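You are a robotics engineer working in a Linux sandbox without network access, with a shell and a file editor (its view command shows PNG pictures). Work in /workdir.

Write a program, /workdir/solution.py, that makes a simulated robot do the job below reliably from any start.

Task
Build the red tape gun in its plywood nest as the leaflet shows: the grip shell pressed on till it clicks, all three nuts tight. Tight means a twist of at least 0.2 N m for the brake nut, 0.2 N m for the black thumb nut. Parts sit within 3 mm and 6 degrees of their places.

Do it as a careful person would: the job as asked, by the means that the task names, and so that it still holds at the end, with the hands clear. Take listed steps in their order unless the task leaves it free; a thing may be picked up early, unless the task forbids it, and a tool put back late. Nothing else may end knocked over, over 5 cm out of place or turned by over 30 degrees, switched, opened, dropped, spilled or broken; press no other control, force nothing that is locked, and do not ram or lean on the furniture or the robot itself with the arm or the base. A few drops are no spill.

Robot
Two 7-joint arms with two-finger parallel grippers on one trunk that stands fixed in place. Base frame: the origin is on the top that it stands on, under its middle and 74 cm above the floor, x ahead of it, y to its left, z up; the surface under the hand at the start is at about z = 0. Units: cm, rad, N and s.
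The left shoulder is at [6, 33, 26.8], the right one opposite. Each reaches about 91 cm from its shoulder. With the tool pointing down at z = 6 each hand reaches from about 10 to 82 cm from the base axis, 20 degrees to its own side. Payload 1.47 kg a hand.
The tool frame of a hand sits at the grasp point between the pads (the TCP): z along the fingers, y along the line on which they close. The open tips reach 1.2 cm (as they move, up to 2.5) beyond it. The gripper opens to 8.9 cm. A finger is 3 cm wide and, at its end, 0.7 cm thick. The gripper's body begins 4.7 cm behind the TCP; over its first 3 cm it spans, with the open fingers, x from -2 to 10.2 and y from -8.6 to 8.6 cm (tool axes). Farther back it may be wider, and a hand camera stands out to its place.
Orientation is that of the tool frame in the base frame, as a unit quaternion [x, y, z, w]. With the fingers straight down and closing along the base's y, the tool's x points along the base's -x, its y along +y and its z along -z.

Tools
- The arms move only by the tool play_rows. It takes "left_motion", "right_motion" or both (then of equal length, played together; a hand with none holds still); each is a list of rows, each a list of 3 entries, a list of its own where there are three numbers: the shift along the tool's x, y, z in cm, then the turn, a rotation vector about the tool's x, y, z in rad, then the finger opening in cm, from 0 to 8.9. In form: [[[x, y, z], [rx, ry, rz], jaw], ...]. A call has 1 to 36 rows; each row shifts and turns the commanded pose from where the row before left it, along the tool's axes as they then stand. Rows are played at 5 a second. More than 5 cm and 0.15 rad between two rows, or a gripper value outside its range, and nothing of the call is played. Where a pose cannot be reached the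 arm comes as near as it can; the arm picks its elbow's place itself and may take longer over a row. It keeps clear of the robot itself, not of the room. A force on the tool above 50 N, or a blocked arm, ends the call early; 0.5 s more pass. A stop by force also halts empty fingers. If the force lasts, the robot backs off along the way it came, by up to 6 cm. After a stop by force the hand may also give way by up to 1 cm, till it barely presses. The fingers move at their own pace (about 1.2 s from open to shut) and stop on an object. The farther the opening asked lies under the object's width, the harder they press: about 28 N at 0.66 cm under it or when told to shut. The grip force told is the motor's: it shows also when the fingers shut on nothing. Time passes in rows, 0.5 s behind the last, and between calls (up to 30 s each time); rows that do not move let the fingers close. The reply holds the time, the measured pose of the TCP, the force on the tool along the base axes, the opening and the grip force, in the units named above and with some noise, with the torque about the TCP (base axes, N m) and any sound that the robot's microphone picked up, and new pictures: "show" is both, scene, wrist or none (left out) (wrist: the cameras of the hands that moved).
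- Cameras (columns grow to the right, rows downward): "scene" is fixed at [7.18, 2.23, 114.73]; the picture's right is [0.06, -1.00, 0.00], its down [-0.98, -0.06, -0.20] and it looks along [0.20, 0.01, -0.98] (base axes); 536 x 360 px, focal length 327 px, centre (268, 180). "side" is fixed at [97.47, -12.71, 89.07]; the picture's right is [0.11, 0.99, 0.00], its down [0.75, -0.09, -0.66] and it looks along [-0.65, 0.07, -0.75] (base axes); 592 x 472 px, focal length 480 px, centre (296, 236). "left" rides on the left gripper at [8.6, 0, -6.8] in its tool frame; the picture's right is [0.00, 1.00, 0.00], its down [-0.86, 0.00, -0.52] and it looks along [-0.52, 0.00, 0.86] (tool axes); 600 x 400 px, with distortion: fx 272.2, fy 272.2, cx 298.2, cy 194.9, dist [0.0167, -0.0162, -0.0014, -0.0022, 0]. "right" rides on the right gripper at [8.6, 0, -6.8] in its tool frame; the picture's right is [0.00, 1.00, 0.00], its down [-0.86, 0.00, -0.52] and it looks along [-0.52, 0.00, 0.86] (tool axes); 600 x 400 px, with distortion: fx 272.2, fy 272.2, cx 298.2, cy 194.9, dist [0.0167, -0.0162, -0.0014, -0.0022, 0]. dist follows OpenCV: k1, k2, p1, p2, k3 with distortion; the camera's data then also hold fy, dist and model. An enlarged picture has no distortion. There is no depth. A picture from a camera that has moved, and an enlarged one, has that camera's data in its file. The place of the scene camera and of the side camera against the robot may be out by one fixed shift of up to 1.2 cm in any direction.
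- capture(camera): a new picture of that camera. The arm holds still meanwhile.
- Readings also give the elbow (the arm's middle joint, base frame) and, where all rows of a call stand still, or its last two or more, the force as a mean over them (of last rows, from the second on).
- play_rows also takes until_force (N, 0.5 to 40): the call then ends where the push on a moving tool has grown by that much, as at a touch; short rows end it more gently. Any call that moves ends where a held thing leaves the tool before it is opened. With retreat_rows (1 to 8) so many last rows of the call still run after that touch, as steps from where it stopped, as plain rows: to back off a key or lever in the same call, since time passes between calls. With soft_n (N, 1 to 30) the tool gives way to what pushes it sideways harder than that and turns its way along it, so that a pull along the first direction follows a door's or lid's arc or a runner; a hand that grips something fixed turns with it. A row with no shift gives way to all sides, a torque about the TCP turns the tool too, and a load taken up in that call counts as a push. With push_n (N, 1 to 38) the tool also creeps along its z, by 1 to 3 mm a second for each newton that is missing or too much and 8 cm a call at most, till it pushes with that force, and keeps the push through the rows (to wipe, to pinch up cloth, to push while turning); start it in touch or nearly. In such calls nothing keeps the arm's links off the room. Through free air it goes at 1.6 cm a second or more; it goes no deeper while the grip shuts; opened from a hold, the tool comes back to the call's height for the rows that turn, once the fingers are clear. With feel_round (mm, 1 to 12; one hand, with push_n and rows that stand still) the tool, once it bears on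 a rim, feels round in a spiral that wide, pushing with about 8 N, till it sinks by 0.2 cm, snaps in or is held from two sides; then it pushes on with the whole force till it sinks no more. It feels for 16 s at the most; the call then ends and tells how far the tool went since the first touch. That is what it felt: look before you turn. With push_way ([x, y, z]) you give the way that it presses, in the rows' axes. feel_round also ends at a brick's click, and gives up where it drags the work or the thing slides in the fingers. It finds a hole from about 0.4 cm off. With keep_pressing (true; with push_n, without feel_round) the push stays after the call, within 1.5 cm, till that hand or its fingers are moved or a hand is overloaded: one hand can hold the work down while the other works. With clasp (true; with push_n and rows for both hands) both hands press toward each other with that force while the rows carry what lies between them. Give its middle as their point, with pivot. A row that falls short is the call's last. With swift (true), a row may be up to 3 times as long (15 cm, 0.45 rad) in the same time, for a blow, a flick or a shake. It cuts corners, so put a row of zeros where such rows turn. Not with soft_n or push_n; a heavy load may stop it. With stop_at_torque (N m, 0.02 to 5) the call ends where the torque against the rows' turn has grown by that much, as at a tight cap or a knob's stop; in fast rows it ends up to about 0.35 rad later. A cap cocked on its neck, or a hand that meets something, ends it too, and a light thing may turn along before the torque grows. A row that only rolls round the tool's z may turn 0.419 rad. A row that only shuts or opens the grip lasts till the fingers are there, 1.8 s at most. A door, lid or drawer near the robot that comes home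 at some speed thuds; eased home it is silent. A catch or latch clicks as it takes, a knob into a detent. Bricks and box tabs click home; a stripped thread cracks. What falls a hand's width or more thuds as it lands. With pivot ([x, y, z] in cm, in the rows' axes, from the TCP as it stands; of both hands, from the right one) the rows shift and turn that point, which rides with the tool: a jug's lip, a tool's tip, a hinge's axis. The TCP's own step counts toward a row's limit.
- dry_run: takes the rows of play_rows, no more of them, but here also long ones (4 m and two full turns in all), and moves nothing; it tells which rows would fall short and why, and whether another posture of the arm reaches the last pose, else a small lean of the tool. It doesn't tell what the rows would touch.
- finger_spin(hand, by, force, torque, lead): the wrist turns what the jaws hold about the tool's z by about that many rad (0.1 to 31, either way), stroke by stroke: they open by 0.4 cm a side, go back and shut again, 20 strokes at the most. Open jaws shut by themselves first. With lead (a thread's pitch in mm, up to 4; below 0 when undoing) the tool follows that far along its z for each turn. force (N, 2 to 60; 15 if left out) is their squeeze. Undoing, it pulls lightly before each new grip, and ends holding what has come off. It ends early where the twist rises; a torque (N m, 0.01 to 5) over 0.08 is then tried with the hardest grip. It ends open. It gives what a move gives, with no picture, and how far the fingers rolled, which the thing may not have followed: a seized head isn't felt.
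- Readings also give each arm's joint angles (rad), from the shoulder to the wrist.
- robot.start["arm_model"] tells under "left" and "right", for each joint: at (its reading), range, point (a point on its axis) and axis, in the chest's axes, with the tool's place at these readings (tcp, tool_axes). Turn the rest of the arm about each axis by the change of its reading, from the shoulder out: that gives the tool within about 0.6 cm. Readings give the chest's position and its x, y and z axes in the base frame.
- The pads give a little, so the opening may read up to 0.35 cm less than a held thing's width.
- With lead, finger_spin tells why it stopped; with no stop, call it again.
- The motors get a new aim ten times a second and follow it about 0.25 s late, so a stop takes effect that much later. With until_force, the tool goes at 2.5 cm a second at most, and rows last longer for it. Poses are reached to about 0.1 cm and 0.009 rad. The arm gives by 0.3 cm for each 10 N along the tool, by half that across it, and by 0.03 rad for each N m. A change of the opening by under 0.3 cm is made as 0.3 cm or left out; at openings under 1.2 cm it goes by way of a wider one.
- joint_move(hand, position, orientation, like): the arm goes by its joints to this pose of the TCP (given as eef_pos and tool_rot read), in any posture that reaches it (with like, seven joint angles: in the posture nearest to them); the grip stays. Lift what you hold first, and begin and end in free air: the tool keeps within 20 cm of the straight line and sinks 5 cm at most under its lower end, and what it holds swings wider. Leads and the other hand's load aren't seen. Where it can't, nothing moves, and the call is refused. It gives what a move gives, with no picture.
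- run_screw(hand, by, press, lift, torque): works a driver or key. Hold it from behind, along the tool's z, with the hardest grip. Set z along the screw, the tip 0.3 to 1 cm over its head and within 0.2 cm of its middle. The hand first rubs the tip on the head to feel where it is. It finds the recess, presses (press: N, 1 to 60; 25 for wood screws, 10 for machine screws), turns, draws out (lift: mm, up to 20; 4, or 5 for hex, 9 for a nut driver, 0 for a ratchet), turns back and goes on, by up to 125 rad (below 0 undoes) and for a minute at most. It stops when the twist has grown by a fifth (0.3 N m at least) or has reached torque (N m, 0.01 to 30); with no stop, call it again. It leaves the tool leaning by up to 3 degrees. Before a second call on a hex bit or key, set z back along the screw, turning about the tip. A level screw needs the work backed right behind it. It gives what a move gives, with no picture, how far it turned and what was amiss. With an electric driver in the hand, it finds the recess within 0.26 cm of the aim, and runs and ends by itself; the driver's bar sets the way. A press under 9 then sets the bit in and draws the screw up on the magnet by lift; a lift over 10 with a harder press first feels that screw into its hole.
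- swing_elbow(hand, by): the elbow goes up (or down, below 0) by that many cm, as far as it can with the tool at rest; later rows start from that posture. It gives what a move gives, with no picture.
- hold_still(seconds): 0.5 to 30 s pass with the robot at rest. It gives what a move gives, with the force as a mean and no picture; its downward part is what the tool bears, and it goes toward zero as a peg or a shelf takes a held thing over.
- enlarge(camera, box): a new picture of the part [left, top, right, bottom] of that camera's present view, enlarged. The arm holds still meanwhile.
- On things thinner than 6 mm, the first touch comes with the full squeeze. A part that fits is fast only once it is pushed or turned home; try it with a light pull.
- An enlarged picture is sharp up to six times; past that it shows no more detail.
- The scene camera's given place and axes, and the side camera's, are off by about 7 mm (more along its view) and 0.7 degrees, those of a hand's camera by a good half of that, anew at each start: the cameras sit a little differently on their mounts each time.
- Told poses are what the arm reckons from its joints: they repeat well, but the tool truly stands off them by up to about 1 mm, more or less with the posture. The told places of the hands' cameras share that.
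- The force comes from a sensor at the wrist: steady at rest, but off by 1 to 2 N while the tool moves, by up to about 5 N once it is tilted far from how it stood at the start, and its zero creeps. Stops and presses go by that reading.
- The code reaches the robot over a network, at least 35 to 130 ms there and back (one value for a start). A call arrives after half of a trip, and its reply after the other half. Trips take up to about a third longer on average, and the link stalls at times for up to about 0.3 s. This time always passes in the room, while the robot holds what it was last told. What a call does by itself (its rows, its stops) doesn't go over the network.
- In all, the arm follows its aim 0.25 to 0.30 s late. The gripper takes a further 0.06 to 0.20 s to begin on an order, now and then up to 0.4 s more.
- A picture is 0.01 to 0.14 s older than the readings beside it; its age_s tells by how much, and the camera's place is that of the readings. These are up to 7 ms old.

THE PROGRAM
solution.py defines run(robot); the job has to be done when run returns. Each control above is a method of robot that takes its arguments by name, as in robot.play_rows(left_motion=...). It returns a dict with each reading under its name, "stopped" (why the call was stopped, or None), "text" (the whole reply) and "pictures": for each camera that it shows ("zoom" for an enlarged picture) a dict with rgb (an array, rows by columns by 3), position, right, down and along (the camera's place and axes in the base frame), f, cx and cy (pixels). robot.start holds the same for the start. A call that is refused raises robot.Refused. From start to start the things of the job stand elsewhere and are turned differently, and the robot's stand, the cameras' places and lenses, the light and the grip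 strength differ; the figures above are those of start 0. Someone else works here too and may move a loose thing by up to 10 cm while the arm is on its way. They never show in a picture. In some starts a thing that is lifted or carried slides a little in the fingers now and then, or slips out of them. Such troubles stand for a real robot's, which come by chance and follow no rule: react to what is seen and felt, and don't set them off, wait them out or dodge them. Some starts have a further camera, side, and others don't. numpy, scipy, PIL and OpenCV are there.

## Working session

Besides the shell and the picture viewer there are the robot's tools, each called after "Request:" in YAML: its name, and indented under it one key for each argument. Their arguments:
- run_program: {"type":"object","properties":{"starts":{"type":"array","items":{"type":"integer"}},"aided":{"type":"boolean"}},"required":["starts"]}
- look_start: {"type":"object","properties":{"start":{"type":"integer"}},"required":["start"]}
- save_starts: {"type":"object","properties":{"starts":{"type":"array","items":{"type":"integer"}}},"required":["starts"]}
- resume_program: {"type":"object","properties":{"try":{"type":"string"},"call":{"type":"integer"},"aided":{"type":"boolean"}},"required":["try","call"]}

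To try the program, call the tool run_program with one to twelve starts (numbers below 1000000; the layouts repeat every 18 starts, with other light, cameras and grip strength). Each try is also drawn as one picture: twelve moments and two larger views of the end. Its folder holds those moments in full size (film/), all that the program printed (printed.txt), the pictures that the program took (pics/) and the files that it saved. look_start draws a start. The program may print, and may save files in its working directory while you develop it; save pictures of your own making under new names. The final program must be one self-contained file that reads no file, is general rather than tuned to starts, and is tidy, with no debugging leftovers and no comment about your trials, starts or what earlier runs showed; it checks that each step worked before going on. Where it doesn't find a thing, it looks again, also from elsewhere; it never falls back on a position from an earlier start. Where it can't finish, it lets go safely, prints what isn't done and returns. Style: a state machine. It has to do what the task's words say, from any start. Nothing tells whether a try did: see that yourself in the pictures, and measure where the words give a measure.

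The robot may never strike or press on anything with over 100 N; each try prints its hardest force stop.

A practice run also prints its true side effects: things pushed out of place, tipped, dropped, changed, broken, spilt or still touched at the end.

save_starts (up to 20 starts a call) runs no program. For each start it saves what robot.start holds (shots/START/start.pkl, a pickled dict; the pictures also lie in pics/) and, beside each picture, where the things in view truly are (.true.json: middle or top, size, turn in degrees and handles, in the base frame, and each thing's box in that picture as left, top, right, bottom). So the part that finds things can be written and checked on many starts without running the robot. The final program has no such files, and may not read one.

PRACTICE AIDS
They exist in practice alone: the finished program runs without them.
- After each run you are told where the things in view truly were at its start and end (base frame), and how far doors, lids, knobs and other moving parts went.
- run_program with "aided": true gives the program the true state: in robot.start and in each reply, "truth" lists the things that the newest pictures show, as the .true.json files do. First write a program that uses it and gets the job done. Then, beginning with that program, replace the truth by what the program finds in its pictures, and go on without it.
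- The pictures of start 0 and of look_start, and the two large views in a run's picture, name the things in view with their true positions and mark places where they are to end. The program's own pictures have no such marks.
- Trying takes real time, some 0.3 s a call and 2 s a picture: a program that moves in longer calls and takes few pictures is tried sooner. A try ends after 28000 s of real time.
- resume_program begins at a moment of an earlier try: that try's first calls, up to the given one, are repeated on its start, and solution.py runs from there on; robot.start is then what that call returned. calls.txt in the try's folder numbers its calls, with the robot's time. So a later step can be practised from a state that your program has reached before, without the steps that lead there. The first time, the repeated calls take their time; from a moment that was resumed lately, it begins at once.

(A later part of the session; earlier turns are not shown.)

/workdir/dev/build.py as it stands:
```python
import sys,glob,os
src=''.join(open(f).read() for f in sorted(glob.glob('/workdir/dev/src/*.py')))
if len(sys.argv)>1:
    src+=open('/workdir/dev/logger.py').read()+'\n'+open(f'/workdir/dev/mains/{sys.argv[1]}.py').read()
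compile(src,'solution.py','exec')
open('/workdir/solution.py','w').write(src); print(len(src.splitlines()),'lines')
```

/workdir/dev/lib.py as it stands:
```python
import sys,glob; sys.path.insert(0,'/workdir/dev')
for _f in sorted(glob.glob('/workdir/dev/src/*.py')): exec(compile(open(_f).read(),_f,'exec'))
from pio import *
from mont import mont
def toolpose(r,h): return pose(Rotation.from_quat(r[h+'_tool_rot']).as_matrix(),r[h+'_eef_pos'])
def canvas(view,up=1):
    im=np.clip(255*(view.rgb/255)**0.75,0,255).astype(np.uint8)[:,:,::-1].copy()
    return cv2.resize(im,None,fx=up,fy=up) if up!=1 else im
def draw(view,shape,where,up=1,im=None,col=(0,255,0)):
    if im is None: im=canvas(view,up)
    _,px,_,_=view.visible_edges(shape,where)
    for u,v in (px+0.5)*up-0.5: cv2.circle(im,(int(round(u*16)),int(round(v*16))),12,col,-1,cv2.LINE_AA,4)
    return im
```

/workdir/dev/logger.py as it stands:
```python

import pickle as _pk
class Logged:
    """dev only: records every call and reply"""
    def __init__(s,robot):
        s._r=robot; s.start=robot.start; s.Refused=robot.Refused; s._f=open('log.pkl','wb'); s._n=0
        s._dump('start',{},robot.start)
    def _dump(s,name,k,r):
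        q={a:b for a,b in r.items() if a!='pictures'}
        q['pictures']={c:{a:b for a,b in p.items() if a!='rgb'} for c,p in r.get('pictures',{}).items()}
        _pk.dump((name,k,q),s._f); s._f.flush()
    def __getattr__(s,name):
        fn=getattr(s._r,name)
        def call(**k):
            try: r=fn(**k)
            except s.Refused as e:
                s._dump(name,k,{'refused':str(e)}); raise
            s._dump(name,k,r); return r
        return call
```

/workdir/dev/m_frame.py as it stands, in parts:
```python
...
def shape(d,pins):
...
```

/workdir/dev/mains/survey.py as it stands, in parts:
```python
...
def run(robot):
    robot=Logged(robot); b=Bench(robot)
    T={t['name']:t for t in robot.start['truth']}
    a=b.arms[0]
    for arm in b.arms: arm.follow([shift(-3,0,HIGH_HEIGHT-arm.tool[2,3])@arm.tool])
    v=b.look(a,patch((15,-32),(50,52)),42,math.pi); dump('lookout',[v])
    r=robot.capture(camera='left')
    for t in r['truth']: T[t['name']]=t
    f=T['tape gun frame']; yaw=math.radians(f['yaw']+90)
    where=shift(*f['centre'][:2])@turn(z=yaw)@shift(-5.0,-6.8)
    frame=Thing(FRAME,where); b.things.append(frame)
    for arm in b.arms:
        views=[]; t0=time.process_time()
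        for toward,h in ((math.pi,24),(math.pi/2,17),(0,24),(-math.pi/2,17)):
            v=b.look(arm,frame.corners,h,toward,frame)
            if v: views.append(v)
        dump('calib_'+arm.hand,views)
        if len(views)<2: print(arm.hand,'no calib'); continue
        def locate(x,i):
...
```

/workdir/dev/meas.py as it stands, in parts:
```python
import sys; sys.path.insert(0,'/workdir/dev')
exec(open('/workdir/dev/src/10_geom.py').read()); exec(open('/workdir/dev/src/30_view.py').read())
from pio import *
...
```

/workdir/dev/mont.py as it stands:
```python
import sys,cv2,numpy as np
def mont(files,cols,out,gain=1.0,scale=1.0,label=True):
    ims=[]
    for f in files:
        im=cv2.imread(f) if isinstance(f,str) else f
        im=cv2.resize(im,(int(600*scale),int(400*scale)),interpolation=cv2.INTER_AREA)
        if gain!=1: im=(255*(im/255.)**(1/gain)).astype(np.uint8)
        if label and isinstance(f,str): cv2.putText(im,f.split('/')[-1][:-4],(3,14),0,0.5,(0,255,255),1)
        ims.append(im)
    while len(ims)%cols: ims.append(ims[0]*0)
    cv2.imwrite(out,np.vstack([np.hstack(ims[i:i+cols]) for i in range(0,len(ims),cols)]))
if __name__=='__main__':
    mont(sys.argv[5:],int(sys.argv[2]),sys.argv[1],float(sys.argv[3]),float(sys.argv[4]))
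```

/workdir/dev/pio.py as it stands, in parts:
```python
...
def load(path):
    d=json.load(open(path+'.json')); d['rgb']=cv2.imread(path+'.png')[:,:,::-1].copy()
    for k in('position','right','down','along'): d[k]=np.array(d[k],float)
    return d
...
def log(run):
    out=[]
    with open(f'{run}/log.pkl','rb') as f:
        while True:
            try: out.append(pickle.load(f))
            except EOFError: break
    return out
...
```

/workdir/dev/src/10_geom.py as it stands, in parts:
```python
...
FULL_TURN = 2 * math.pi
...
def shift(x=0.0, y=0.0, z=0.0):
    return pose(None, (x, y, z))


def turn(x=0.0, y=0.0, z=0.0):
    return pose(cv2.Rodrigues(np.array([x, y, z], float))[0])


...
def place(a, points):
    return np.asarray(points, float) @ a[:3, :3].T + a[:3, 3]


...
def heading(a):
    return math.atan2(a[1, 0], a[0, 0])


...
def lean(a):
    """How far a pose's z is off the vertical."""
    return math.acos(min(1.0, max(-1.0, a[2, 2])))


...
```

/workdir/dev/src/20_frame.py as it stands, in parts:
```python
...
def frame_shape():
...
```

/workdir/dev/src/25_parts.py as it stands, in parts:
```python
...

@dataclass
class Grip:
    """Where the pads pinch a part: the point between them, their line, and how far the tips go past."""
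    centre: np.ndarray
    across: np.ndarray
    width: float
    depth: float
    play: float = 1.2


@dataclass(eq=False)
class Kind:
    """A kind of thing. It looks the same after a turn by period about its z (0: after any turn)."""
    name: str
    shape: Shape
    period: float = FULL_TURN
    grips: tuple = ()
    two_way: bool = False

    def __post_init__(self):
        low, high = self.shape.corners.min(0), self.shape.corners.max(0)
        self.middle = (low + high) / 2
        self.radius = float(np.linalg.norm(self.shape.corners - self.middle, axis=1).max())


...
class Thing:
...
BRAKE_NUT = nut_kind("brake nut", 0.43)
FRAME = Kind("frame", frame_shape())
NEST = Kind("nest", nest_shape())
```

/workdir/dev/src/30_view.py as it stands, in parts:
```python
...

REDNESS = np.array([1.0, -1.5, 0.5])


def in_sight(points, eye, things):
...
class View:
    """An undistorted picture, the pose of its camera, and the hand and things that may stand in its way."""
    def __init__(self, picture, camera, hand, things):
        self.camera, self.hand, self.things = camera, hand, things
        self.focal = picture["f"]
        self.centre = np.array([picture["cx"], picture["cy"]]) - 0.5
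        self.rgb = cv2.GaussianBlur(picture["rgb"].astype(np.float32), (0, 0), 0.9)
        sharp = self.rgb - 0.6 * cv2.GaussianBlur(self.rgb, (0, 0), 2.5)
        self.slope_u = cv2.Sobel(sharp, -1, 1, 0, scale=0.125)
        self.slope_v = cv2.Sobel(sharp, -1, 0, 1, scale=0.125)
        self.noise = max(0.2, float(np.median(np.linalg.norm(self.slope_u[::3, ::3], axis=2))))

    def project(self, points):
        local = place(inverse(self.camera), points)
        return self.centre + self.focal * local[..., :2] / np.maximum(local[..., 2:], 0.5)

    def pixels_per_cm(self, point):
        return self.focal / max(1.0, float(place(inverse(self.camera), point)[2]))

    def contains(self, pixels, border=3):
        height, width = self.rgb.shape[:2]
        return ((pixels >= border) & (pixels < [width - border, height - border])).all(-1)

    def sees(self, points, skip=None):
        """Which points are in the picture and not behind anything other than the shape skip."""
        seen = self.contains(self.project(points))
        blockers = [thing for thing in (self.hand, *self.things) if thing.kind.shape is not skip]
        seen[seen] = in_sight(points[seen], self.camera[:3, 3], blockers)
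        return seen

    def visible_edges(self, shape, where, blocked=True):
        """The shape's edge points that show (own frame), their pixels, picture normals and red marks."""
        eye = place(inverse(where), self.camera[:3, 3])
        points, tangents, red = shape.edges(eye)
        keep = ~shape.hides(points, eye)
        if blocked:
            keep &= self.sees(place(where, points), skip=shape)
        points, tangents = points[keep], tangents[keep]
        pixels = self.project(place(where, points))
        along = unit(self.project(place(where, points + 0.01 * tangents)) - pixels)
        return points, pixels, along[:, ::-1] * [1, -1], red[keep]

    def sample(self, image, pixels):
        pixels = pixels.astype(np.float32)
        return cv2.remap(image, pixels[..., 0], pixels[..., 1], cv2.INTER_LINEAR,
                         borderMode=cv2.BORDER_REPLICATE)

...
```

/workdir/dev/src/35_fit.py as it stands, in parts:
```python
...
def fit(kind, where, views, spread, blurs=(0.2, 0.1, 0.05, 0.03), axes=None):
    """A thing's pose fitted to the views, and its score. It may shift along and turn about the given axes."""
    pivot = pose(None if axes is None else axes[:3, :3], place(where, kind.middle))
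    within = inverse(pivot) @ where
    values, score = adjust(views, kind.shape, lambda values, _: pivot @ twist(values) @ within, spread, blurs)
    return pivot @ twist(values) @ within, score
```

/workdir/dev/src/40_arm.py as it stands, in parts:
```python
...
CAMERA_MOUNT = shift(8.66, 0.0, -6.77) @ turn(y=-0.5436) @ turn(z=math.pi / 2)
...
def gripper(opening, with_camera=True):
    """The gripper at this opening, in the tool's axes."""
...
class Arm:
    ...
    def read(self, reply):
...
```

Request:
run_program:
  starts: [0,6]
  aided: true

```text
start 0: the program crashed; ended at 11 s after 8 calls; force stops 0; side effects: none; picture: runs/010_start0/film.png
truly, at the start (base frame, cm): brake pad middle [27.5, 23.0, 2.0], turned -90.0 degrees; tape hub middle [18.5, -22.3, 2.0], turned 118.0 degrees; blue tape roll middle [25.2, -52.4, 2.4], turned -86.0 degrees; brake spring middle [12.7, -10.4, 0.6], turned 148.0 degrees; brass washer middle [27.5, 11.2, 2.0], turned -90.0 degrees; tape guide middle [22.2, -7.6, 2.5], turned 26.0 degrees; tape wiper middle [63.6, 25.7, 2.5], turned 176.0 degrees; rubber roller middle [47.8, -19.3, 2.5], turned -171.0 degrees; spacer sleeve middle [39.5, 29.0, 2.6], turned 145.0 degrees; spacer sleeve middle [22.2, -1.5, 2.6], turned -153.0 degrees; side plate middle [42.0, -35.4, 1.4], turned -105.0 degrees; brake nut middle [51.0, -50.6, 0.8], turned -79.0 degrees; black thumb nut middle [37.2, -55.4, 0.8], turned -158.0 degrees; black thumb nut middle [15.7, -45.7, 0.8], turned -65.0 degrees; grip shell middle [27.6, -35.7, 0.9], turned -155.0 degrees; peg board middle [35.8, 17.0, 1.2], turned -90.0 degrees
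truly, at the end (base frame, cm): brake pad middle [27.5, 23.0, 2.0], turned -90.0 degrees; tape hub middle [18.5, -22.3, 2.0], turned 118.0 degrees; blue tape roll middle [25.2, -52.4, 2.4], turned -86.0 degrees; brake spring middle [12.7, -10.4, 0.6], turned 148.0 degrees; brass washer middle [27.5, 11.2, 2.0], turned -90.0 degrees; tape guide middle [22.2, -7.6, 2.5], turned 26.0 degrees; tape wiper middle [63.6, 25.7, 2.5], turned 176.0 degrees; rubber roller middle [47.8, -19.3, 2.5], turned -171.0 degrees; spacer sleeve middle [39.5, 29.0, 2.6], turned 145.0 degrees; spacer sleeve middle [22.2, -1.5, 2.6], turned -153.0 degrees; side plate middle [42.0, -35.4, 1.4], turned -105.0 degrees; brake nut middle [51.0, -50.6, 0.8], turned -79.0 degrees; black thumb nut middle [37.2, -55.4, 0.8], turned -158.0 degrees; black thumb nut middle [15.7, -45.7, 0.8], turned -65.0 degrees; grip shell middle [27.6, -35.7, 0.9], turned -155.0 degrees; short divider middle [28.0, -70.5, 3.9], turned -90.0 degrees
Traceback (most recent call last):
  File "solution.py", line 832, in run
    f=T['tape gun frame']; yaw=math.radians(f['yaw']+90)
      ~^^^^^^^^^^^^^^^^^^
KeyError: 'tape gun frame'

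start 6: the program crashed; ended at 11 s after 8 calls; force stops 0; side effects: none; picture: runs/010_start6/film.png
truly, at the start (base frame, cm): brake pad middle [28.4, 18.0, 2.0], turned -97.0 degrees; tape hub middle [22.8, -36.1, 2.0], turned 101.0 degrees; blue tape roll middle [21.7, -61.7, 2.4], turned -30.0 degrees; brake spring middle [45.4, 16.3, 1.6], turned 0.0 degrees; brass washer middle [27.0, 6.2, 2.0], turned -97.0 degrees; tape guide middle [14.3, 27.7, 2.5], turned -4.0 degrees; tape wiper middle [45.1, 8.4, 3.5], turned 52.0 degrees; rubber roller middle [56.7, 23.0, 2.5], turned -6.0 degrees; spacer sleeve middle [12.6, 16.6, 2.6], turned 10.0 degrees; spacer sleeve middle [42.1, -1.9, 1.8], turned -137.0 degrees; side plate middle [44.4, -44.5, 1.4], turned -96.0 degrees; brake nut middle [49.8, -58.3, 0.8], turned 50.0 degrees; black thumb nut middle [21.5, -18.4, 0.8], turned 39.0 degrees; black thumb nut middle [42.1, -55.2, 0.8], turned 31.0 degrees; grip shell middle [60.3, -46.0, 0.9], turned 77.0 degrees; tape gun leaflet middle [60.1, -12.8, 13.3], turned -90.0 degrees
truly, at the end (base frame, cm): brake pad middle [28.4, 18.0, 2.0], turned -97.0 degrees; tape hub middle [22.8, -36.1, 2.0], turned 101.0 degrees; blue tape roll middle [21.7, -61.7, 2.4], turned -30.0 degrees; brake spring middle [45.4, 16.3, 1.6], turned 0.0 degrees; brass washer middle [27.0, 6.2, 2.0], turned -97.0 degrees; tape guide middle [14.3, 27.7, 2.5], turned -4.0 degrees; tape wiper middle [45.1, 8.4, 3.5], turned 52.0 degrees; rubber roller middle [56.7, 23.0, 2.5], turned -6.0 degrees; spacer sleeve middle [12.6, 16.6, 2.6], turned 10.0 degrees; spacer sleeve middle [42.1, -1.9, 1.8], turned -137.0 degrees; side plate middle [44.4, -44.5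, 1.4], turned -96.0 degrees; brake nut middle [49.8, -58.3, 0.8], turned 50.0 degrees; black thumb nut middle [21.5, -18.4, 0.8], turned 39.0 degrees; black thumb nut middle [42.1, -55.2, 0.8], turned 31.0 degrees; grip shell middle [60.3, -46.0, 0.9], turned 77.0 degrees; short divider middle [28.0, -75.5, 3.9], turned -90.0 degrees
Traceback (most recent call last):
  File "solution.py", line 832, in run
    f=T['tape gun frame']; yaw=math.radians(f['yaw']+90)
      ~^^^^^^^^^^^^^^^^^^
KeyError: 'tape gun frame'
```

```bash
cd /workdir && cat > dev/src/37_search.py <<'E'


# ---------------------------------------------------------------- searching the views for a kind of thing

SEED_CELL = 0.4


def colour_seeds(kind, views, area, count):
    """The spots of the area (its two corners) where the views best show the kind's colour."""
    xs, ys = (np.arange(low, high, SEED_CELL) for low, high in zip(*area))
    grid = np.stack(np.broadcast_arrays(xs[:, None], ys[None, :], kind.middle[2]), -1)
    total, weight = np.zeros(grid.shape[:2]), np.full(grid.shape[:2], 0.1)
    for view in views:
        pixels = view.project(grid)
        inside = view.contains(pixels)
        total += inside * view.sample(kind.colour.likeness(view), pixels)
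        weight += inside
    level = cv2.GaussianBlur(total / weight, (0, 0), 0.4 * kind.radius / SEED_CELL)
    seeds = []
    while len(seeds) < count and level.max() > 0.03:
        seeds.append(grid.reshape(-1, 3)[level.argmax()] * [1, 1, 0])
        level[np.linalg.norm((grid - seeds[-1])[..., :2], axis=2) < kind.radius] = 0.0
    return seeds


def best_pose(kind, rest, views, seed, reach, cell, yaws=None):
    """The best of the poses on a grid round seed, as (score, pose); rest is the pose at the origin."""
    steps = np.arange(-reach, reach + cell / 2, cell)
    offsets = np.array([(x, y, 0.0) for x in steps for y in steps])
    if yaws is None:
        period = kind.period if lean(rest) < 0.01 else FULL_TURN
        yaws = np.linspace(0, period, max(1, math.ceil(period * kind.radius / (1.5 * cell))), endpoint=False)
    best = (-1.0, None)
    for yaw in yaws:
        where = shift(*seed) @ turn(z=yaw) @ rest
        total, weight = np.zeros(len(offsets)), 0.3
        for view in views:
            points, _, normals, _ = view.visible_edges(kind.shape, where)
            pick = np.linspace(0, len(points) - 1, min(len(points), 90)).astype(int)
            if len(pick) > 10:
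                tolerance = 0.7 * cell * view.pixels_per_cm(seed)
                pixels = view.project(place(where, points[pick]) + offsets[:, None])
                total += view.edge_response(pixels, normals[pick], tolerance).mean(1)
                weight += 1
        if total.max() / weight > best[0]:
            best = (total.max() / weight, shift(*offsets[total.argmax()]) @ where)
    return best
E
python - <<'E'
p='/workdir/dev/src/30_view.py'; s=open(p).read()
s=s.replace('''        self.noise = max(0.2, float(np.median(np.linalg.norm(self.slope_u[::3, ::3], axis=2))))
''','''        self.noise = max(0.2, float(np.median(np.linalg.norm(self.slope_u[::3, ::3], axis=2))))
        self.responses = {}

    @functools.cached_property
    def tints(self):
        """Per pixel: the hue, the saturation and the brightness against the grey table."""
        logs = np.log(self.rgb + 8.0)
        chroma = np.stack([logs[..., 0] - logs[..., 2], 2 * logs[..., 1] - logs[..., 0] - logs[..., 2]], -1)
        chroma *= np.float32([1.0, 0.577])
        grey = np.linalg.norm(chroma, axis=2) < 0.25
        if grey.any():
            chroma -= np.median(chroma[grey], axis=0)
        light = logs.mean(2)
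        return np.arctan2(chroma[..., 1], chroma[..., 0]), np.linalg.norm(chroma, axis=2), light - np.median(light)

    def edge_response(self, pixels, normals, tolerance):
        """How much more than round about there is an edge of these normals within tolerance (px) of the pixels."""
        size = max(1, round(tolerance))
        if size not in self.responses:
            uu, uv, vv = ((a * b).sum(2) for a, b in ((self.slope_u, self.slope_u), (self.slope_u, self.slope_v),
                                                      (self.slope_v, self.slope_v)))
            disc = cv2.getStructuringElement(cv2.MORPH_ELLIPSE, (2 * size - 1, 2 * size - 1))
            layers = []
            for angle in np.arange(DIRECTIONS) * FULL_TURN / DIRECTIONS:
                aligned = np.maximum(0, (uu - vv) * math.cos(angle) + 2 * uv * math.sin(angle))
                layer = cv2.dilate(aligned ** 2 / (uu + vv + (3 * self.noise) ** 2) ** 2, disc)
                layers.append(np.pad(layer - cv2.blur(layer, (6 * size + 9, 6 * size + 9)), 1).astype(np.float16))
            self.responses[size] = np.array(layers)
        layers = self.responses[size]
        direction = np.round(np.arctan2(normals[:, 1], normals[:, 0]) * DIRECTIONS / math.pi).astype(int) % DIRECTIONS
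        index = np.clip(pixels + 1.5, 0, np.array(layers.shape[:0:-1]) - 1).astype(int)
        return layers[direction, index[..., 1], index[..., 0]].astype(np.float32)
''')
s=s.replace("REDNESS = np.array([1.0, -1.5, 0.5])\n","REDNESS = np.array([1.0, -1.5, 0.5])\nDIRECTIONS = 8\n")
open(p,'w').write(s)
p='/workdir/dev/src/25_parts.py'; s=open(p).read()
s=s.replace('''@dataclass(eq=False)
class Kind:''','''@dataclass
class Colour:
    """Bounds of the hue, the saturation and the brightness."""
    hue: tuple = (-4.0, 4.0)
    saturation: tuple = (-1.0, 9.0)
    brightness: tuple = (-9.0, 9.0)

    def likeness(self, view):
        result = 1.0
        for tint, (low, high) in zip(view.tints, (self.hue, self.saturation, self.brightness)):
            result = result * np.clip(0.5 + np.minimum(tint - low, high - tint) / 0.15, 0.0, 1.0)
        return result


RED = Colour((-1.0, -0.25), (0.3, 9.0))


@dataclass(eq=False)
class Kind:''')
s=s.replace('''    two_way: bool = False
''','''    two_way: bool = False
    colour: Colour = None
''')
s=s.replace('FRAME = Kind("frame", frame_shape())','FRAME = Kind("frame", frame_shape(), colour=RED)')
open(p,'w').write(s)
E
cat > dev/t_frame.py <<'E'
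exec(open('/workdir/dev/lib.py').read())
import time,pickle
ims=[]
def test(views,tag):
    t=time.time(); res=[]
    for seed in colour_seeds(FRAME,views,((0,-70),(70,70)),4):
        rest=shift(-5.5,-1.5)
        s,w=best_pose(FRAME,rest,views,seed,4,0.5)
        if w is None: continue
        w2,s2=fit(FRAME,w,views,[1,1,.5,.01,.01,.05],(.5,.3,.2,.12))
        res.append((round(s,2),round(s2,2),w2))
    res.sort(key=lambda r:-r[0])
    print(tag,[r[:2] for r in res],place(res[0][2],(5,6.8,0)).round(1),round(heading(res[0][2]),2),round(time.time()-t,1))
    ims.append(draw(views[0],FRAME.shape,res[0][2]))
for r in ('010_start0','010_start6'):
    d=pickle.load(open(f'runs/{r}/lookout.pkl','rb'))[0]
    test([View(d,d['camera'],Thing(gripper(8.9,False),d['tool']),[])],r)
for s in range(18):
    st=pickle.load(open(f'shots/{s}/start.pkl','rb'))
    for h in('left','right'):
        T=toolpose(st,h); test([View(st['pictures'][h],T@CAMERA_MOUNT,Thing(gripper(8.9,False),T),[])],(s,h))
mont(ims[:12],4,'pics/m.png',1,0.75)
E
python dev/t_frame.py
```

```text
010_start0 [(np.float64(0.27), 0.69), (np.float64(0.15), 0.23), (np.float64(0.11), 0.24), (np.float64(0.08), 0.1)] [ 36.5 -10.7  -0.1] 0.0 2.3
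010_start6 [(np.float64(0.28), 0.68), (np.float64(0.12), 0.21), (np.float64(0.1), 0.13), (np.float64(0.08), 0.14)] [ 36.  -15.7  -0.6] -0.0 2.7
(0, 'left') [(np.float64(0.3), 0.61), (np.float64(0.12), 0.15), (np.float64(0.12), 0.17), (np.float64(0.11), 0.19)] [ 36.4 -10.9  -0.1] 0.0 3.1
(0, 'right') [(np.float64(0.34), 0.64), (np.float64(0.11), 0.19), (np.float64(0.1), 0.19), (np.float64(0.09), 0.14)] [ 36.  -10.5   0.3] 0.01 2.8
(1, 'left') [(np.float64(0.13), 0.48), (np.float64(0.11), 0.13), (np.float64(0.1), 0.18), (np.float64(0.09), 0.15)] [ 36.3 -15.8   0.2] -0.0 2.5
(1, 'right') [(np.float64(0.27), 0.62), (np.float64(0.1), 0.14), (np.float64(0.1), 0.15), (np.float64(0.07), 0.06)] [ 36.4 -15.8  -0. ] -0.01 2.2
(2, 'left') [(np.float64(0.12), 0.21), (np.float64(0.11), 0.17), (np.float64(0.11), 0.15), (np.float64(0.1), 0.16)] [71.9 -4.4  0.1] 3.1 2.1
(2, 'right') [(np.float64(0.24), 0.53), (np.float64(0.13), 0.13), (np.float64(0.1), 0.17), (np.float64(0.06), 0.06)] [36.5  4.5 -0.5] -0.0 2.2
(3, 'left') [(np.float64(0.27), 0.64), (np.float64(0.13), 0.23), (np.float64(0.11), 0.19), (np.float64(0.1), 0.18)] [ 37.2 -16.4  -0. ] 0.0 2.2
(3, 'right') [(np.float64(0.28), 0.51), (np.float64(0.12), 0.2), (np.float64(0.09), 0.12), (np.float64(0.07), 0.09)] [ 36.7 -15.9   0.4] -0.0 2.2
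(4, 'left') [(np.float64(0.13), 0.24), (np.float64(0.11), 0.18), (np.float64(0.1), 0.2), (np.float64(0.09), 0.11)] [57.9 14.4  0.1] 3.07 2.6
(4, 'right') [(np.float64(0.32), 0.64), (np.float64(0.1), 0.13), (np.float64(0.1), 0.15), (np.float64(0.07), 0.06)] [36.7  4.1 -0.1] 0.0 2.3
(5, 'left') [(np.float64(0.25), 0.62), (np.float64(0.14), 0.27), (np.float64(0.12), 0.15), (np.float64(0.09), 0.15)] [ 35.9 -16.5   1.1] -0.0 2.2
(5, 'right') [(np.float64(0.34), 0.64), (np.float64(0.16), 0.17), (np.float64(0.13), 0.31), (np.float64(0.07), 0.12)] [ 35.8 -16.1   0.8] 0.0 2.2
(6, 'left') [(np.float64(0.14), 0.15), (np.float64(0.12), 0.13), (np.float64(0.1), 0.12), (np.float64(0.09), 0.18)] [ 73.  -32.2  -0.2] -2.79 2.3
(6, 'right') [(np.float64(0.11), 0.17), (np.float64(0.11), 0.14), (np.float64(0.09), 0.18), (np.float64(0.09), 0.17)] [71.  -9.4  0.2] 0.07 2.2
(7, 'left') [(np.float64(0.12), 0.23), (np.float64(0.11), 0.15), (np.float64(0.1), 0.13), (np.float64(0.1), 0.17)] [76.9 10.5 -0.3] -1.45 2.1
(7, 'right') [(np.float64(0.33), 0.61), (np.float64(0.14), 0.18), (np.float64(0.09), 0.15), (np.float64(0.07), 0.14)] [37.2 14.2 -0.1] -0.01 2.4
(8, 'left') [(np.float64(0.32), 0.64), (np.float64(0.1), 0.19), (np.float64(0.1), 0.22), (np.float64(0.1), 0.18)] [31.3 39.1  0.3] -0.01 2.5
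(8, 'right') [(np.float64(0.12), 0.14), (np.float64(0.07), 0.09)] [32.9 26.8  0. ] 1.96 1.2
(9, 'left') [(np.float64(0.12), 0.19), (np.float64(0.11), 0.23), (np.float64(0.11), 0.18), (np.float64(0.1), 0.22)] [51.4 10.1  0. ] 2.98 3.2
(9, 'right') [(np.float64(0.12), 0.15), (np.float64(0.11), 0.13), (np.float64(0.11), 0.17), (np.float64(0.1), 0.15)] [ 56.4 -17.8   0.2] 2.42 2.4
(10, 'left') [(np.float64(0.1), 0.14), (np.float64(0.09), 0.15)] [64.   8.5  0.1] 0.2 1.1
(10, 'right') [(np.float64(0.1), 0.13), (np.float64(0.1), 0.14), (np.float64(0.09), 0.15), (np.float64(0.07), 0.11)] [ 71.7 -11.9  -0.4] 2.87 2.3
(11, 'left') [(np.float64(0.11), 0.18), (np.float64(0.1), 0.15), (np.float64(0.09), 0.14)] [55.6 16.8  0.2] 3.1 1.8
(11, 'right') [(np.float64(0.32), 0.57), (np.float64(0.12), 0.19), (np.float64(0.1), 0.11), (np.float64(0.07), 0.1)] [36.9  4.2 -0.1] 0.01 2.4
(12, 'left') [(np.float64(0.13), 0.21), (np.float64(0.12), 0.18), (np.float64(0.12), 0.2), (np.float64(0.1), 0.14)] [68.  22.7  0.1] 1.1 2.1
(12, 'right') [(np.float64(0.33), 0.57), (np.float64(0.11), 0.16), (np.float64(0.11), 0.13), (np.float64(0.06), 0.05)] [36.3  9.8 -0.1] -0.0 2.0
(13, 'left') [(np.float64(0.23), 0.55), (np.float64(0.13), 0.21), (np.float64(0.1), 0.15), (np.float64(0.1), 0.15)] [35.8 -6.3  0.3] 0.0 2.0
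(13, 'right') [(np.float64(0.3), 0.54), (np.float64(0.12), 0.2), (np.float64(0.09), 0.13), (np.float64(0.06), 0.08)] [36.4 -5.9 -0.2] -0.0 2.1
(14, 'left') [(np.float64(0.11), 0.18), (np.float64(0.1), 0.52), (np.float64(0.1), 0.2), (np.float64(0.09), 0.19)] [53.3 14.   0.1] -2.4 3.4
(14, 'right') [(np.float64(0.27), 0.72), (np.float64(0.1), 0.18), (np.float64(0.09), 0.12), (np.float64(0.08), 0.1)] [37.3 24.1 -0.6] 0.0 2.4
(15, 'left') [(np.float64(0.25), 0.75), (np.float64(0.11), 0.17), (np.float64(0.1), 0.16), (np.float64(0.1), 0.12)] [ 36.2 -16.2   0.3] 0.01 2.6
(15, 'right') [(np.float64(0.27), 0.76), (np.float64(0.12), 0.19), (np.float64(0.1), 0.19), (np.float64(0.08), 0.08)] [ 37.  -15.6  -0.1] -0.01 2.4
(16, 'left') [(np.float64(0.13), 0.18), (np.float64(0.12), 0.2), (np.float64(0.12), 0.23), (np.float64(0.1), 0.18)] [66.3  7.8 -0.1] 3.0 2.2
(16, 'right') [(np.float64(0.11), 0.1), (np.float64(0.11), 0.14), (np.float64(0.09), 0.11), (np.float64(0.09), 0.11)] [55.4  9.1  0.3] 2.0 2.6
(17, 'left') [(np.float64(0.11), 0.2), (np.float64(0.1), 0.18)] [64.7 14.4  0.1] -2.44 1.9
(17, 'right') [(np.float64(0.28), 0.6), (np.float64(0.11), 0.14), (np.float64(0.1), 0.14), (np.float64(0.06), 0.11)] [35.9  4.2  1.2] 0.0 2.3
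```

```bash
cd /workdir && python - <<'E'
p='/workdir/dev/mains/survey.py'; s=open(p).read()
a=s.index("    r=robot.capture"); b=s.index("    frame=Thing(FRAME")
s=s[:a]+'''    res=[]
    for seed in colour_seeds(FRAME,[v],((0,-70),(70,70)),4):
        s,w=best_pose(FRAME,shift(-5.5,-1.5),[v],seed,4,0.5)
        if w is not None: res.append(fit(FRAME,w,[v],[1,1,.02,.002,.002,.05],(.5,.3,.2,.12)))
    where,s=max(res,key=lambda r:r[1]); yaw=heading(where); print('frame',place(where,(5,6.8,0)).round(1),s)
    where=shift(*where[:2,3])@turn(z=yaw)
'''+s[b:]
open(p,'w').write(s)
E
python dev/build.py survey
```

```text
959 lines
```

Request:
run_program:
  starts: [0,6]
  aided: true

```text
start 0: the program ran to its end; ended at 196 s after 111 calls; force stops 0; side effects: none; picture: runs/011_start0/film.png
truly, at the start (base frame, cm): brake pad middle [27.5, 23.0, 2.0], turned -90.0 degrees; tape hub middle [18.5, -22.3, 2.0], turned 118.0 degrees; blue tape roll middle [25.2, -52.4, 2.4], turned -86.0 degrees; brake spring middle [12.7, -10.4, 0.6], turned 148.0 degrees; brass washer middle [27.5, 11.2, 2.0], turned -90.0 degrees; tape guide middle [22.2, -7.6, 2.5], turned 26.0 degrees; tape wiper middle [63.6, 25.7, 2.5], turned 176.0 degrees; rubber roller middle [47.8, -19.3, 2.5], turned -171.0 degrees; spacer sleeve middle [39.5, 29.0, 2.6], turned 145.0 degrees; spacer sleeve middle [22.2, -1.5, 2.6], turned -153.0 degrees; side plate middle [42.0, -35.4, 1.4], turned -105.0 degrees; brake nut middle [51.0, -50.6, 0.8], turned -79.0 degrees; black thumb nut middle [37.2, -55.4, 0.8], turned -158.0 degrees; black thumb nut middle [15.7, -45.7, 0.8], turned -65.0 degrees; grip shell middle [27.6, -35.7, 0.9], turned -155.0 degrees; peg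 board middle [35.8, 17.0, 1.2], turned -90.0 degrees
truly, at the end (base frame, cm): brake pad middle [27.5, 23.0, 2.0], turned -90.0 degrees; tape hub middle [18.5, -22.3, 2.0], turned 118.0 degrees; blue tape roll middle [25.2, -52.4, 2.4], turned -86.0 degrees; brake spring middle [12.7, -10.4, 0.6], turned 148.0 degrees; brass washer middle [27.5, 11.2, 2.0], turned -90.0 degrees; tape guide middle [22.2, -7.6, 2.5], turned 26.0 degrees; tape wiper middle [63.6, 25.7, 2.5], turned 176.0 degrees; rubber roller middle [47.8, -19.3, 2.5], turned -171.0 degrees; spacer sleeve middle [39.5, 29.0, 2.6], turned 145.0 degrees; spacer sleeve middle [22.2, -1.5, 2.6], turned -153.0 degrees; side plate middle [42.0, -35.4, 1.4], turned -105.0 degrees; brake nut middle [51.0, -50.6, 0.8], turned -79.0 degrees; black thumb nut middle [37.2, -55.4, 0.8], turned -158.0 degrees; black thumb nut middle [15.7, -45.7, 0.8], turned -65.0 degrees; grip shell middle [27.6, -35.7, 0.9], turned -155.0 degrees; plate rest middle [42.3, -35.6, 0.6], turned -105.0 degrees
frame [ 36.5 -10.6  -0. ] 0.6866520587309154
left 4 [-0.013 -0.212  0.002  0.001  0.002 -0.004  0.036  0.161 -0.016  0.003
 -0.004  0.003] 0.67 0.5
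right 4 [ 0.024 -0.051  0.006  0.     0.001  0.004 -0.22   0.246  0.367 -0.
 -0.006  0.001] 0.63 0.5
t 196.4 cpu 5.631656944

start 6: the program ran to its end; ended at 196 s after 103 calls; force stops 0; side effects: none; picture: runs/011_start6/film.png
truly, at the start (base frame, cm): brake pad middle [28.4, 18.0, 2.0], turned -97.0 degrees; tape hub middle [22.8, -36.1, 2.0], turned 101.0 degrees; blue tape roll middle [21.7, -61.7, 2.4], turned -30.0 degrees; brake spring middle [45.4, 16.3, 1.6], turned 0.0 degrees; brass washer middle [27.0, 6.2, 2.0], turned -97.0 degrees; tape guide middle [14.3, 27.7, 2.5], turned -4.0 degrees; tape wiper middle [45.1, 8.4, 3.5], turned 52.0 degrees; rubber roller middle [56.7, 23.0, 2.5], turned -6.0 degrees; spacer sleeve middle [12.6, 16.6, 2.6], turned 10.0 degrees; spacer sleeve middle [42.1, -1.9, 1.8], turned -137.0 degrees; side plate middle [44.4, -44.5, 1.4], turned -96.0 degrees; brake nut middle [49.8, -58.3, 0.8], turned 50.0 degrees; black thumb nut middle [21.5, -18.4, 0.8], turned 39.0 degrees; black thumb nut middle [42.1, -55.2, 0.8], turned 31.0 degrees; grip shell middle [60.3, -46.0, 0.9], turned 77.0 degrees; tape gun leaflet middle [60.1, -12.8, 13.3], turned -90.0 degrees
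truly, at the end (base frame, cm): brake pad middle [28.4, 18.0, 2.0], turned -97.0 degrees; tape hub middle [22.8, -36.1, 2.0], turned 101.0 degrees; blue tape roll middle [21.7, -61.7, 2.4], turned -30.0 degrees; brake spring middle [45.4, 16.3, 1.6], turned 0.0 degrees; brass washer middle [27.0, 6.2, 2.0], turned -97.0 degrees; tape guide middle [14.3, 27.7, 2.5], turned -4.0 degrees; tape wiper middle [45.1, 8.4, 3.5], turned 52.0 degrees; rubber roller middle [56.7, 23.0, 2.5], turned -6.0 degrees; spacer sleeve middle [12.6, 16.6, 2.6], turned 10.0 degrees; spacer sleeve middle [42.1, -1.9, 1.8], turned -137.0 degrees; side plate middle [44.4, -44.5, 1.4], turned -96.0 degrees; brake nut middle [49.8, -58.3, 0.8], turned 50.0 degrees; black thumb nut middle [21.5, -18.4, 0.8], turned 39.0 degrees; black thumb nut middle [42.1, -55.2, 0.8], turned 31.0 degrees; grip shell middle [60.3, -46.0, 0.9], turned 77.0 degrees; plate rest middle [44.7, -44.6, 0.6], turned -96.0 degrees
frame [ 35.8 -15.4  -0. ] 0.5683307370468508
left 4 [ 0.696 -0.535 -0.002  0.001  0.002  0.007 -0.324  0.333 -0.433 -0.008
  0.007 -0.004] 0.65 0.5
right 4 [ 0.026  0.037  0.    -0.    -0.001 -0.004 -0.026  0.41  -0.008 -0.
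  0.003 -0.007] 0.65 0.5
t 196.0 cpu 5.228592234
```

```bash
cd /workdir && cat > dev/sv.py <<'E'
exec(open('/workdir/dev/lib.py').read())
import pickle
def views(run,name='survey',things=None):
    things=[] if things is None else things
    out=[]
    for d in pickle.load(open(f'{run}/{name}.pkl','rb')):
        v=View(d,d['camera'],Thing(gripper(8.9,False),d['tool']),things); v.who=d['hand']; out.append(v)
    return out
E
python - <<'E'
exec(open('/workdir/dev/sv.py').read())
V=views('runs/011_start6'); print(len(V),[round(v.pixels_per_cm(place(v.camera,(0,0,42))),1) for v in V])
mont([canvas(v) for v in V],5,'pics/m.png',1,0.65)
for n,k,r in log('runs/011_start6'):
    if n=='dry_run' and 'short' in r.get('text',''): print(r['text'][:250])
    if n=='play_rows': print(r['t'],len(list(k.values())[0]),list(k)[0][0],r['left_eef_pos'],r['left_elbow'],r['left_joint angles'][6],r['right_eef_pos'],r['right_elbow'],r['right_joint angles'][6])
E
```

```text
18 [16.2, 14.4, 10.3, 10.5, 14.4, 14.4, 10.4, 14.5, 14.5, 10.3, 14.6, 10.1, 10.1, 14.4, 10.5, 10.2, 14.5, 15.2]
1.4 4 l [40.03, 16.89, 36.01] [3.7, 38.69, 55.9] -2.578 [54.97, -33.01, 28.03] [20.41, -54.58, 41.4] -2.417
2.8 4 r [40.06, 16.89, 35.99] [3.7, 38.69, 55.9] -2.58 [51.95, -33.04, 36.03] [18.8, -53.1, 44.61] -2.436
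8.1 23 r [40.06, 16.89, 35.99] [3.7, 38.69, 55.9] -2.58 [17.63, -62.79, 36.01] [-15.8, -46.99, 41.51] -0.696
10.6 9 l [21.76, 9.96, 42.0] [-0.88, 43.3, 53.9] -2.168 [17.65, -62.79, 36.01] [-15.8, -46.99, 41.51] -0.698
16.0 11 l [34.25, -19.25, 26.51] [14.6, 18.59, 51.4] -2.044 [17.64, -62.81, 36.01] [-15.8, -46.99, 41.51] -0.698
23.9 36 l [37.67, -18.41, 19.91] [10.71, 14.28, 49.52] 2.265 [17.65, -62.8, 36.01] [-15.8, -46.99, 41.51] -0.696
25.1 3 l [37.86, -18.36, 19.71] [10.6, 14.11, 49.31] 2.381 [17.65, -62.79, 36.01] [-15.8, -46.99, 41.51] -0.696
28.9 15 l [41.46, -19.34, 26.55] [15.3, 14.2, 47.98] 0.871 [17.65, -62.8, 36.01] [-15.8, -46.99, 41.51] -0.696
32.6 15 l [37.79, -20.08, 19.57] [15.19, 15.59, 49.2] -0.571 [17.65, -62.79, 36.01] [-15.8, -46.99, 41.51] -0.696
40.0 31 l [17.88, 62.99, 35.8] [-12.0, 34.81, 50.42] -1.073 [17.65, -62.79, 36.01] [-15.8, -46.99, 41.51] -0.696
46.1 27 r [17.89, 63.0, 35.8] [-12.0, 34.81, 50.42] -1.073 [34.84, -19.74, 26.8] [15.0, -56.31, 43.01] -1.937
49.8 15 r [17.91, 62.99, 35.8] [-12.0, 34.81, 50.42] -1.073 [38.52, -18.92, 19.59] [10.5, -50.39, 50.5] -0.616
53.6 15 r [17.91, 62.99, 35.8] [-12.0, 34.81, 50.42] -1.073 [42.17, -19.77, 26.53] [6.79, -43.51, 54.62] 0.653
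57.4 15 r [17.91, 62.98, 35.8] [-12.0, 34.81, 50.42] -1.073 [38.49, -20.66, 19.65] [3.2, -41.38, 55.18] 2.147
61.5 15 r [17.91, 62.98, 35.8] [-12.0, 34.81, 50.42] -1.073 [23.52, -48.14, 31.88] [-12.3, -54.41, 36.49] 0.309
67.6 27 r [17.91, 62.99, 35.8] [-12.0, 34.81, 50.42] -1.073 [24.77, -48.16, 31.95] [-15.5, -40.1, 46.1] 3.018
75.6 36 r [17.91, 62.99, 35.8] [-12.0, 34.81, 50.42] -1.073 [45.53, -46.56, 32.01] [13.0, -60.6, 35.59] -1.054
78.0 9 r [17.9, 62.99, 35.8] [-12.0, 34.81, 50.42] -1.073 [49.74, -44.66, 32.02] [18.4, -58.97, 34.29] -1.972
82.6 19 r [17.93, 62.98, 35.8] [-12.0, 34.81, 50.42] -1.075 [17.57, -62.82, 35.92] [-11.49, -56.19, 33.48] -0.415
89.2 30 l [13.9, -12.58, 31.93] [5.11, 29.2, 56.29] 1.878 [17.61, -62.81, 35.92] [-11.39, -56.2, 33.5] -0.415
96.0 30 l [17.81, 62.84, 36.05] [-12.21, 34.69, 50.3] -1.073 [17.61, -62.82, 35.92] [-11.39, -56.2, 33.5] -0.415
101.5 24 r [17.83, 62.84, 36.04] [-12.21, 34.69, 50.3] -1.072 [24.76, -16.25, 31.87] [24.41, -53.5, 37.99] -1.445
104.0 9 r [17.84, 62.83, 36.04] [-12.21, 34.69, 50.3] -1.072 [48.83, -16.34, 31.94] [28.4, -48.19, 39.1] -1.955
111.4 33 r [17.84, 62.83, 36.04] [-12.21, 34.69, 50.3] -1.072 [14.38, 12.32, 32.12] [11.08, -30.3, 56.01] 2.047
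118.2 30 r [17.85, 62.83, 36.04] [-12.21, 34.69, 50.3] -1.072 [17.63, -62.78, 36.14] [-6.51, -59.82, 30.08] -0.251
123.6 24 l [24.88, 15.79, 31.94] [-1.48, 48.91, 50.79] -2.217 [17.65, -62.77, 36.14] [-6.51, -59.82, 30.08] -0.251
126.2 9 l [48.89, 15.89, 31.87] [9.7, 32.7, 56.3] -2.728 [17.65, -62.77, 36.14] [-6.51, -59.82, 30.08] -0.251
134.2 36 l [52.4, 21.19, 31.87] [11.0, 31.81, 56.1] 1.398 [17.65, -62.77, 36.14] [-6.51, -59.82, 30.08] -0.251
136.6 9 l [53.01, 22.31, 31.86] [11.3, 31.69, 56.09] 2.224 [17.65, -62.77, 36.14] [-6.51, -59.82, 30.08] -0.251
140.9 18 l [39.13, 15.73, 32.04] [4.1, 40.0, 55.7] 0.642 [17.65, -62.77, 36.14] [-6.51, -59.82, 30.08] -0.251
145.9 21 l [17.65, 62.87, 35.78] [-15.7, 46.8, 41.8] -0.705 [17.66, -62.77, 36.15] [-6.51, -59.82, 30.08] -0.251
152.6 30 r [17.67, 62.87, 35.78] [-15.7, 46.8, 41.8] -0.705 [11.84, 9.68, 32.2] [10.4, -32.87, 56.21] 2.562
159.0 28 r [17.67, 62.87, 35.78] [-15.7, 46.8, 41.8] -0.705 [52.89, -9.73, 31.85] [12.41, -22.69, 53.99] -1.745
163.3 18 r [17.67, 62.87, 35.78] [-15.7, 46.8, 41.8] -0.705 [39.27, -16.21, 31.91] [6.79, -43.79, 54.52] 0.761
168.3 21 r [17.69, 62.86, 35.78] [-15.7, 47.11, 41.5] -0.696 [17.42, -62.76, 35.8] [-14.4, -52.1, 37.0] -0.543
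175.6 33 l [14.32, -19.41, 31.72] [5.7, 22.27, 54.58] 0.878 [17.47, -62.74, 35.8] [-14.41, -52.1, 37.11] -0.543
183.0 33 l [17.68, 62.76, 36.03] [-15.71, 47.09, 41.49] -0.693 [17.46, -62.74, 35.81] [-14.41, -52.1, 37.11] -0.543
188.3 23 r [17.67, 62.77, 36.04] [-15.71, 47.09, 41.49] -0.693 [53.05, -54.85, 31.99] [11.51, -46.21, 52.9] 1.871
192.6 18 r [17.67, 62.76, 36.04] [-15.71, 47.09, 41.49] -0.693 [39.26, -48.2, 31.97] [-1.0, -55.1, 45.5] 0.3
194.8 7 r [17.67, 62.76, 36.04] [-15.71, 47.09, 41.49] -0.693 [29.73, -36.95, 31.96] [-3.59, -57.19, 41.28] 0.18
```

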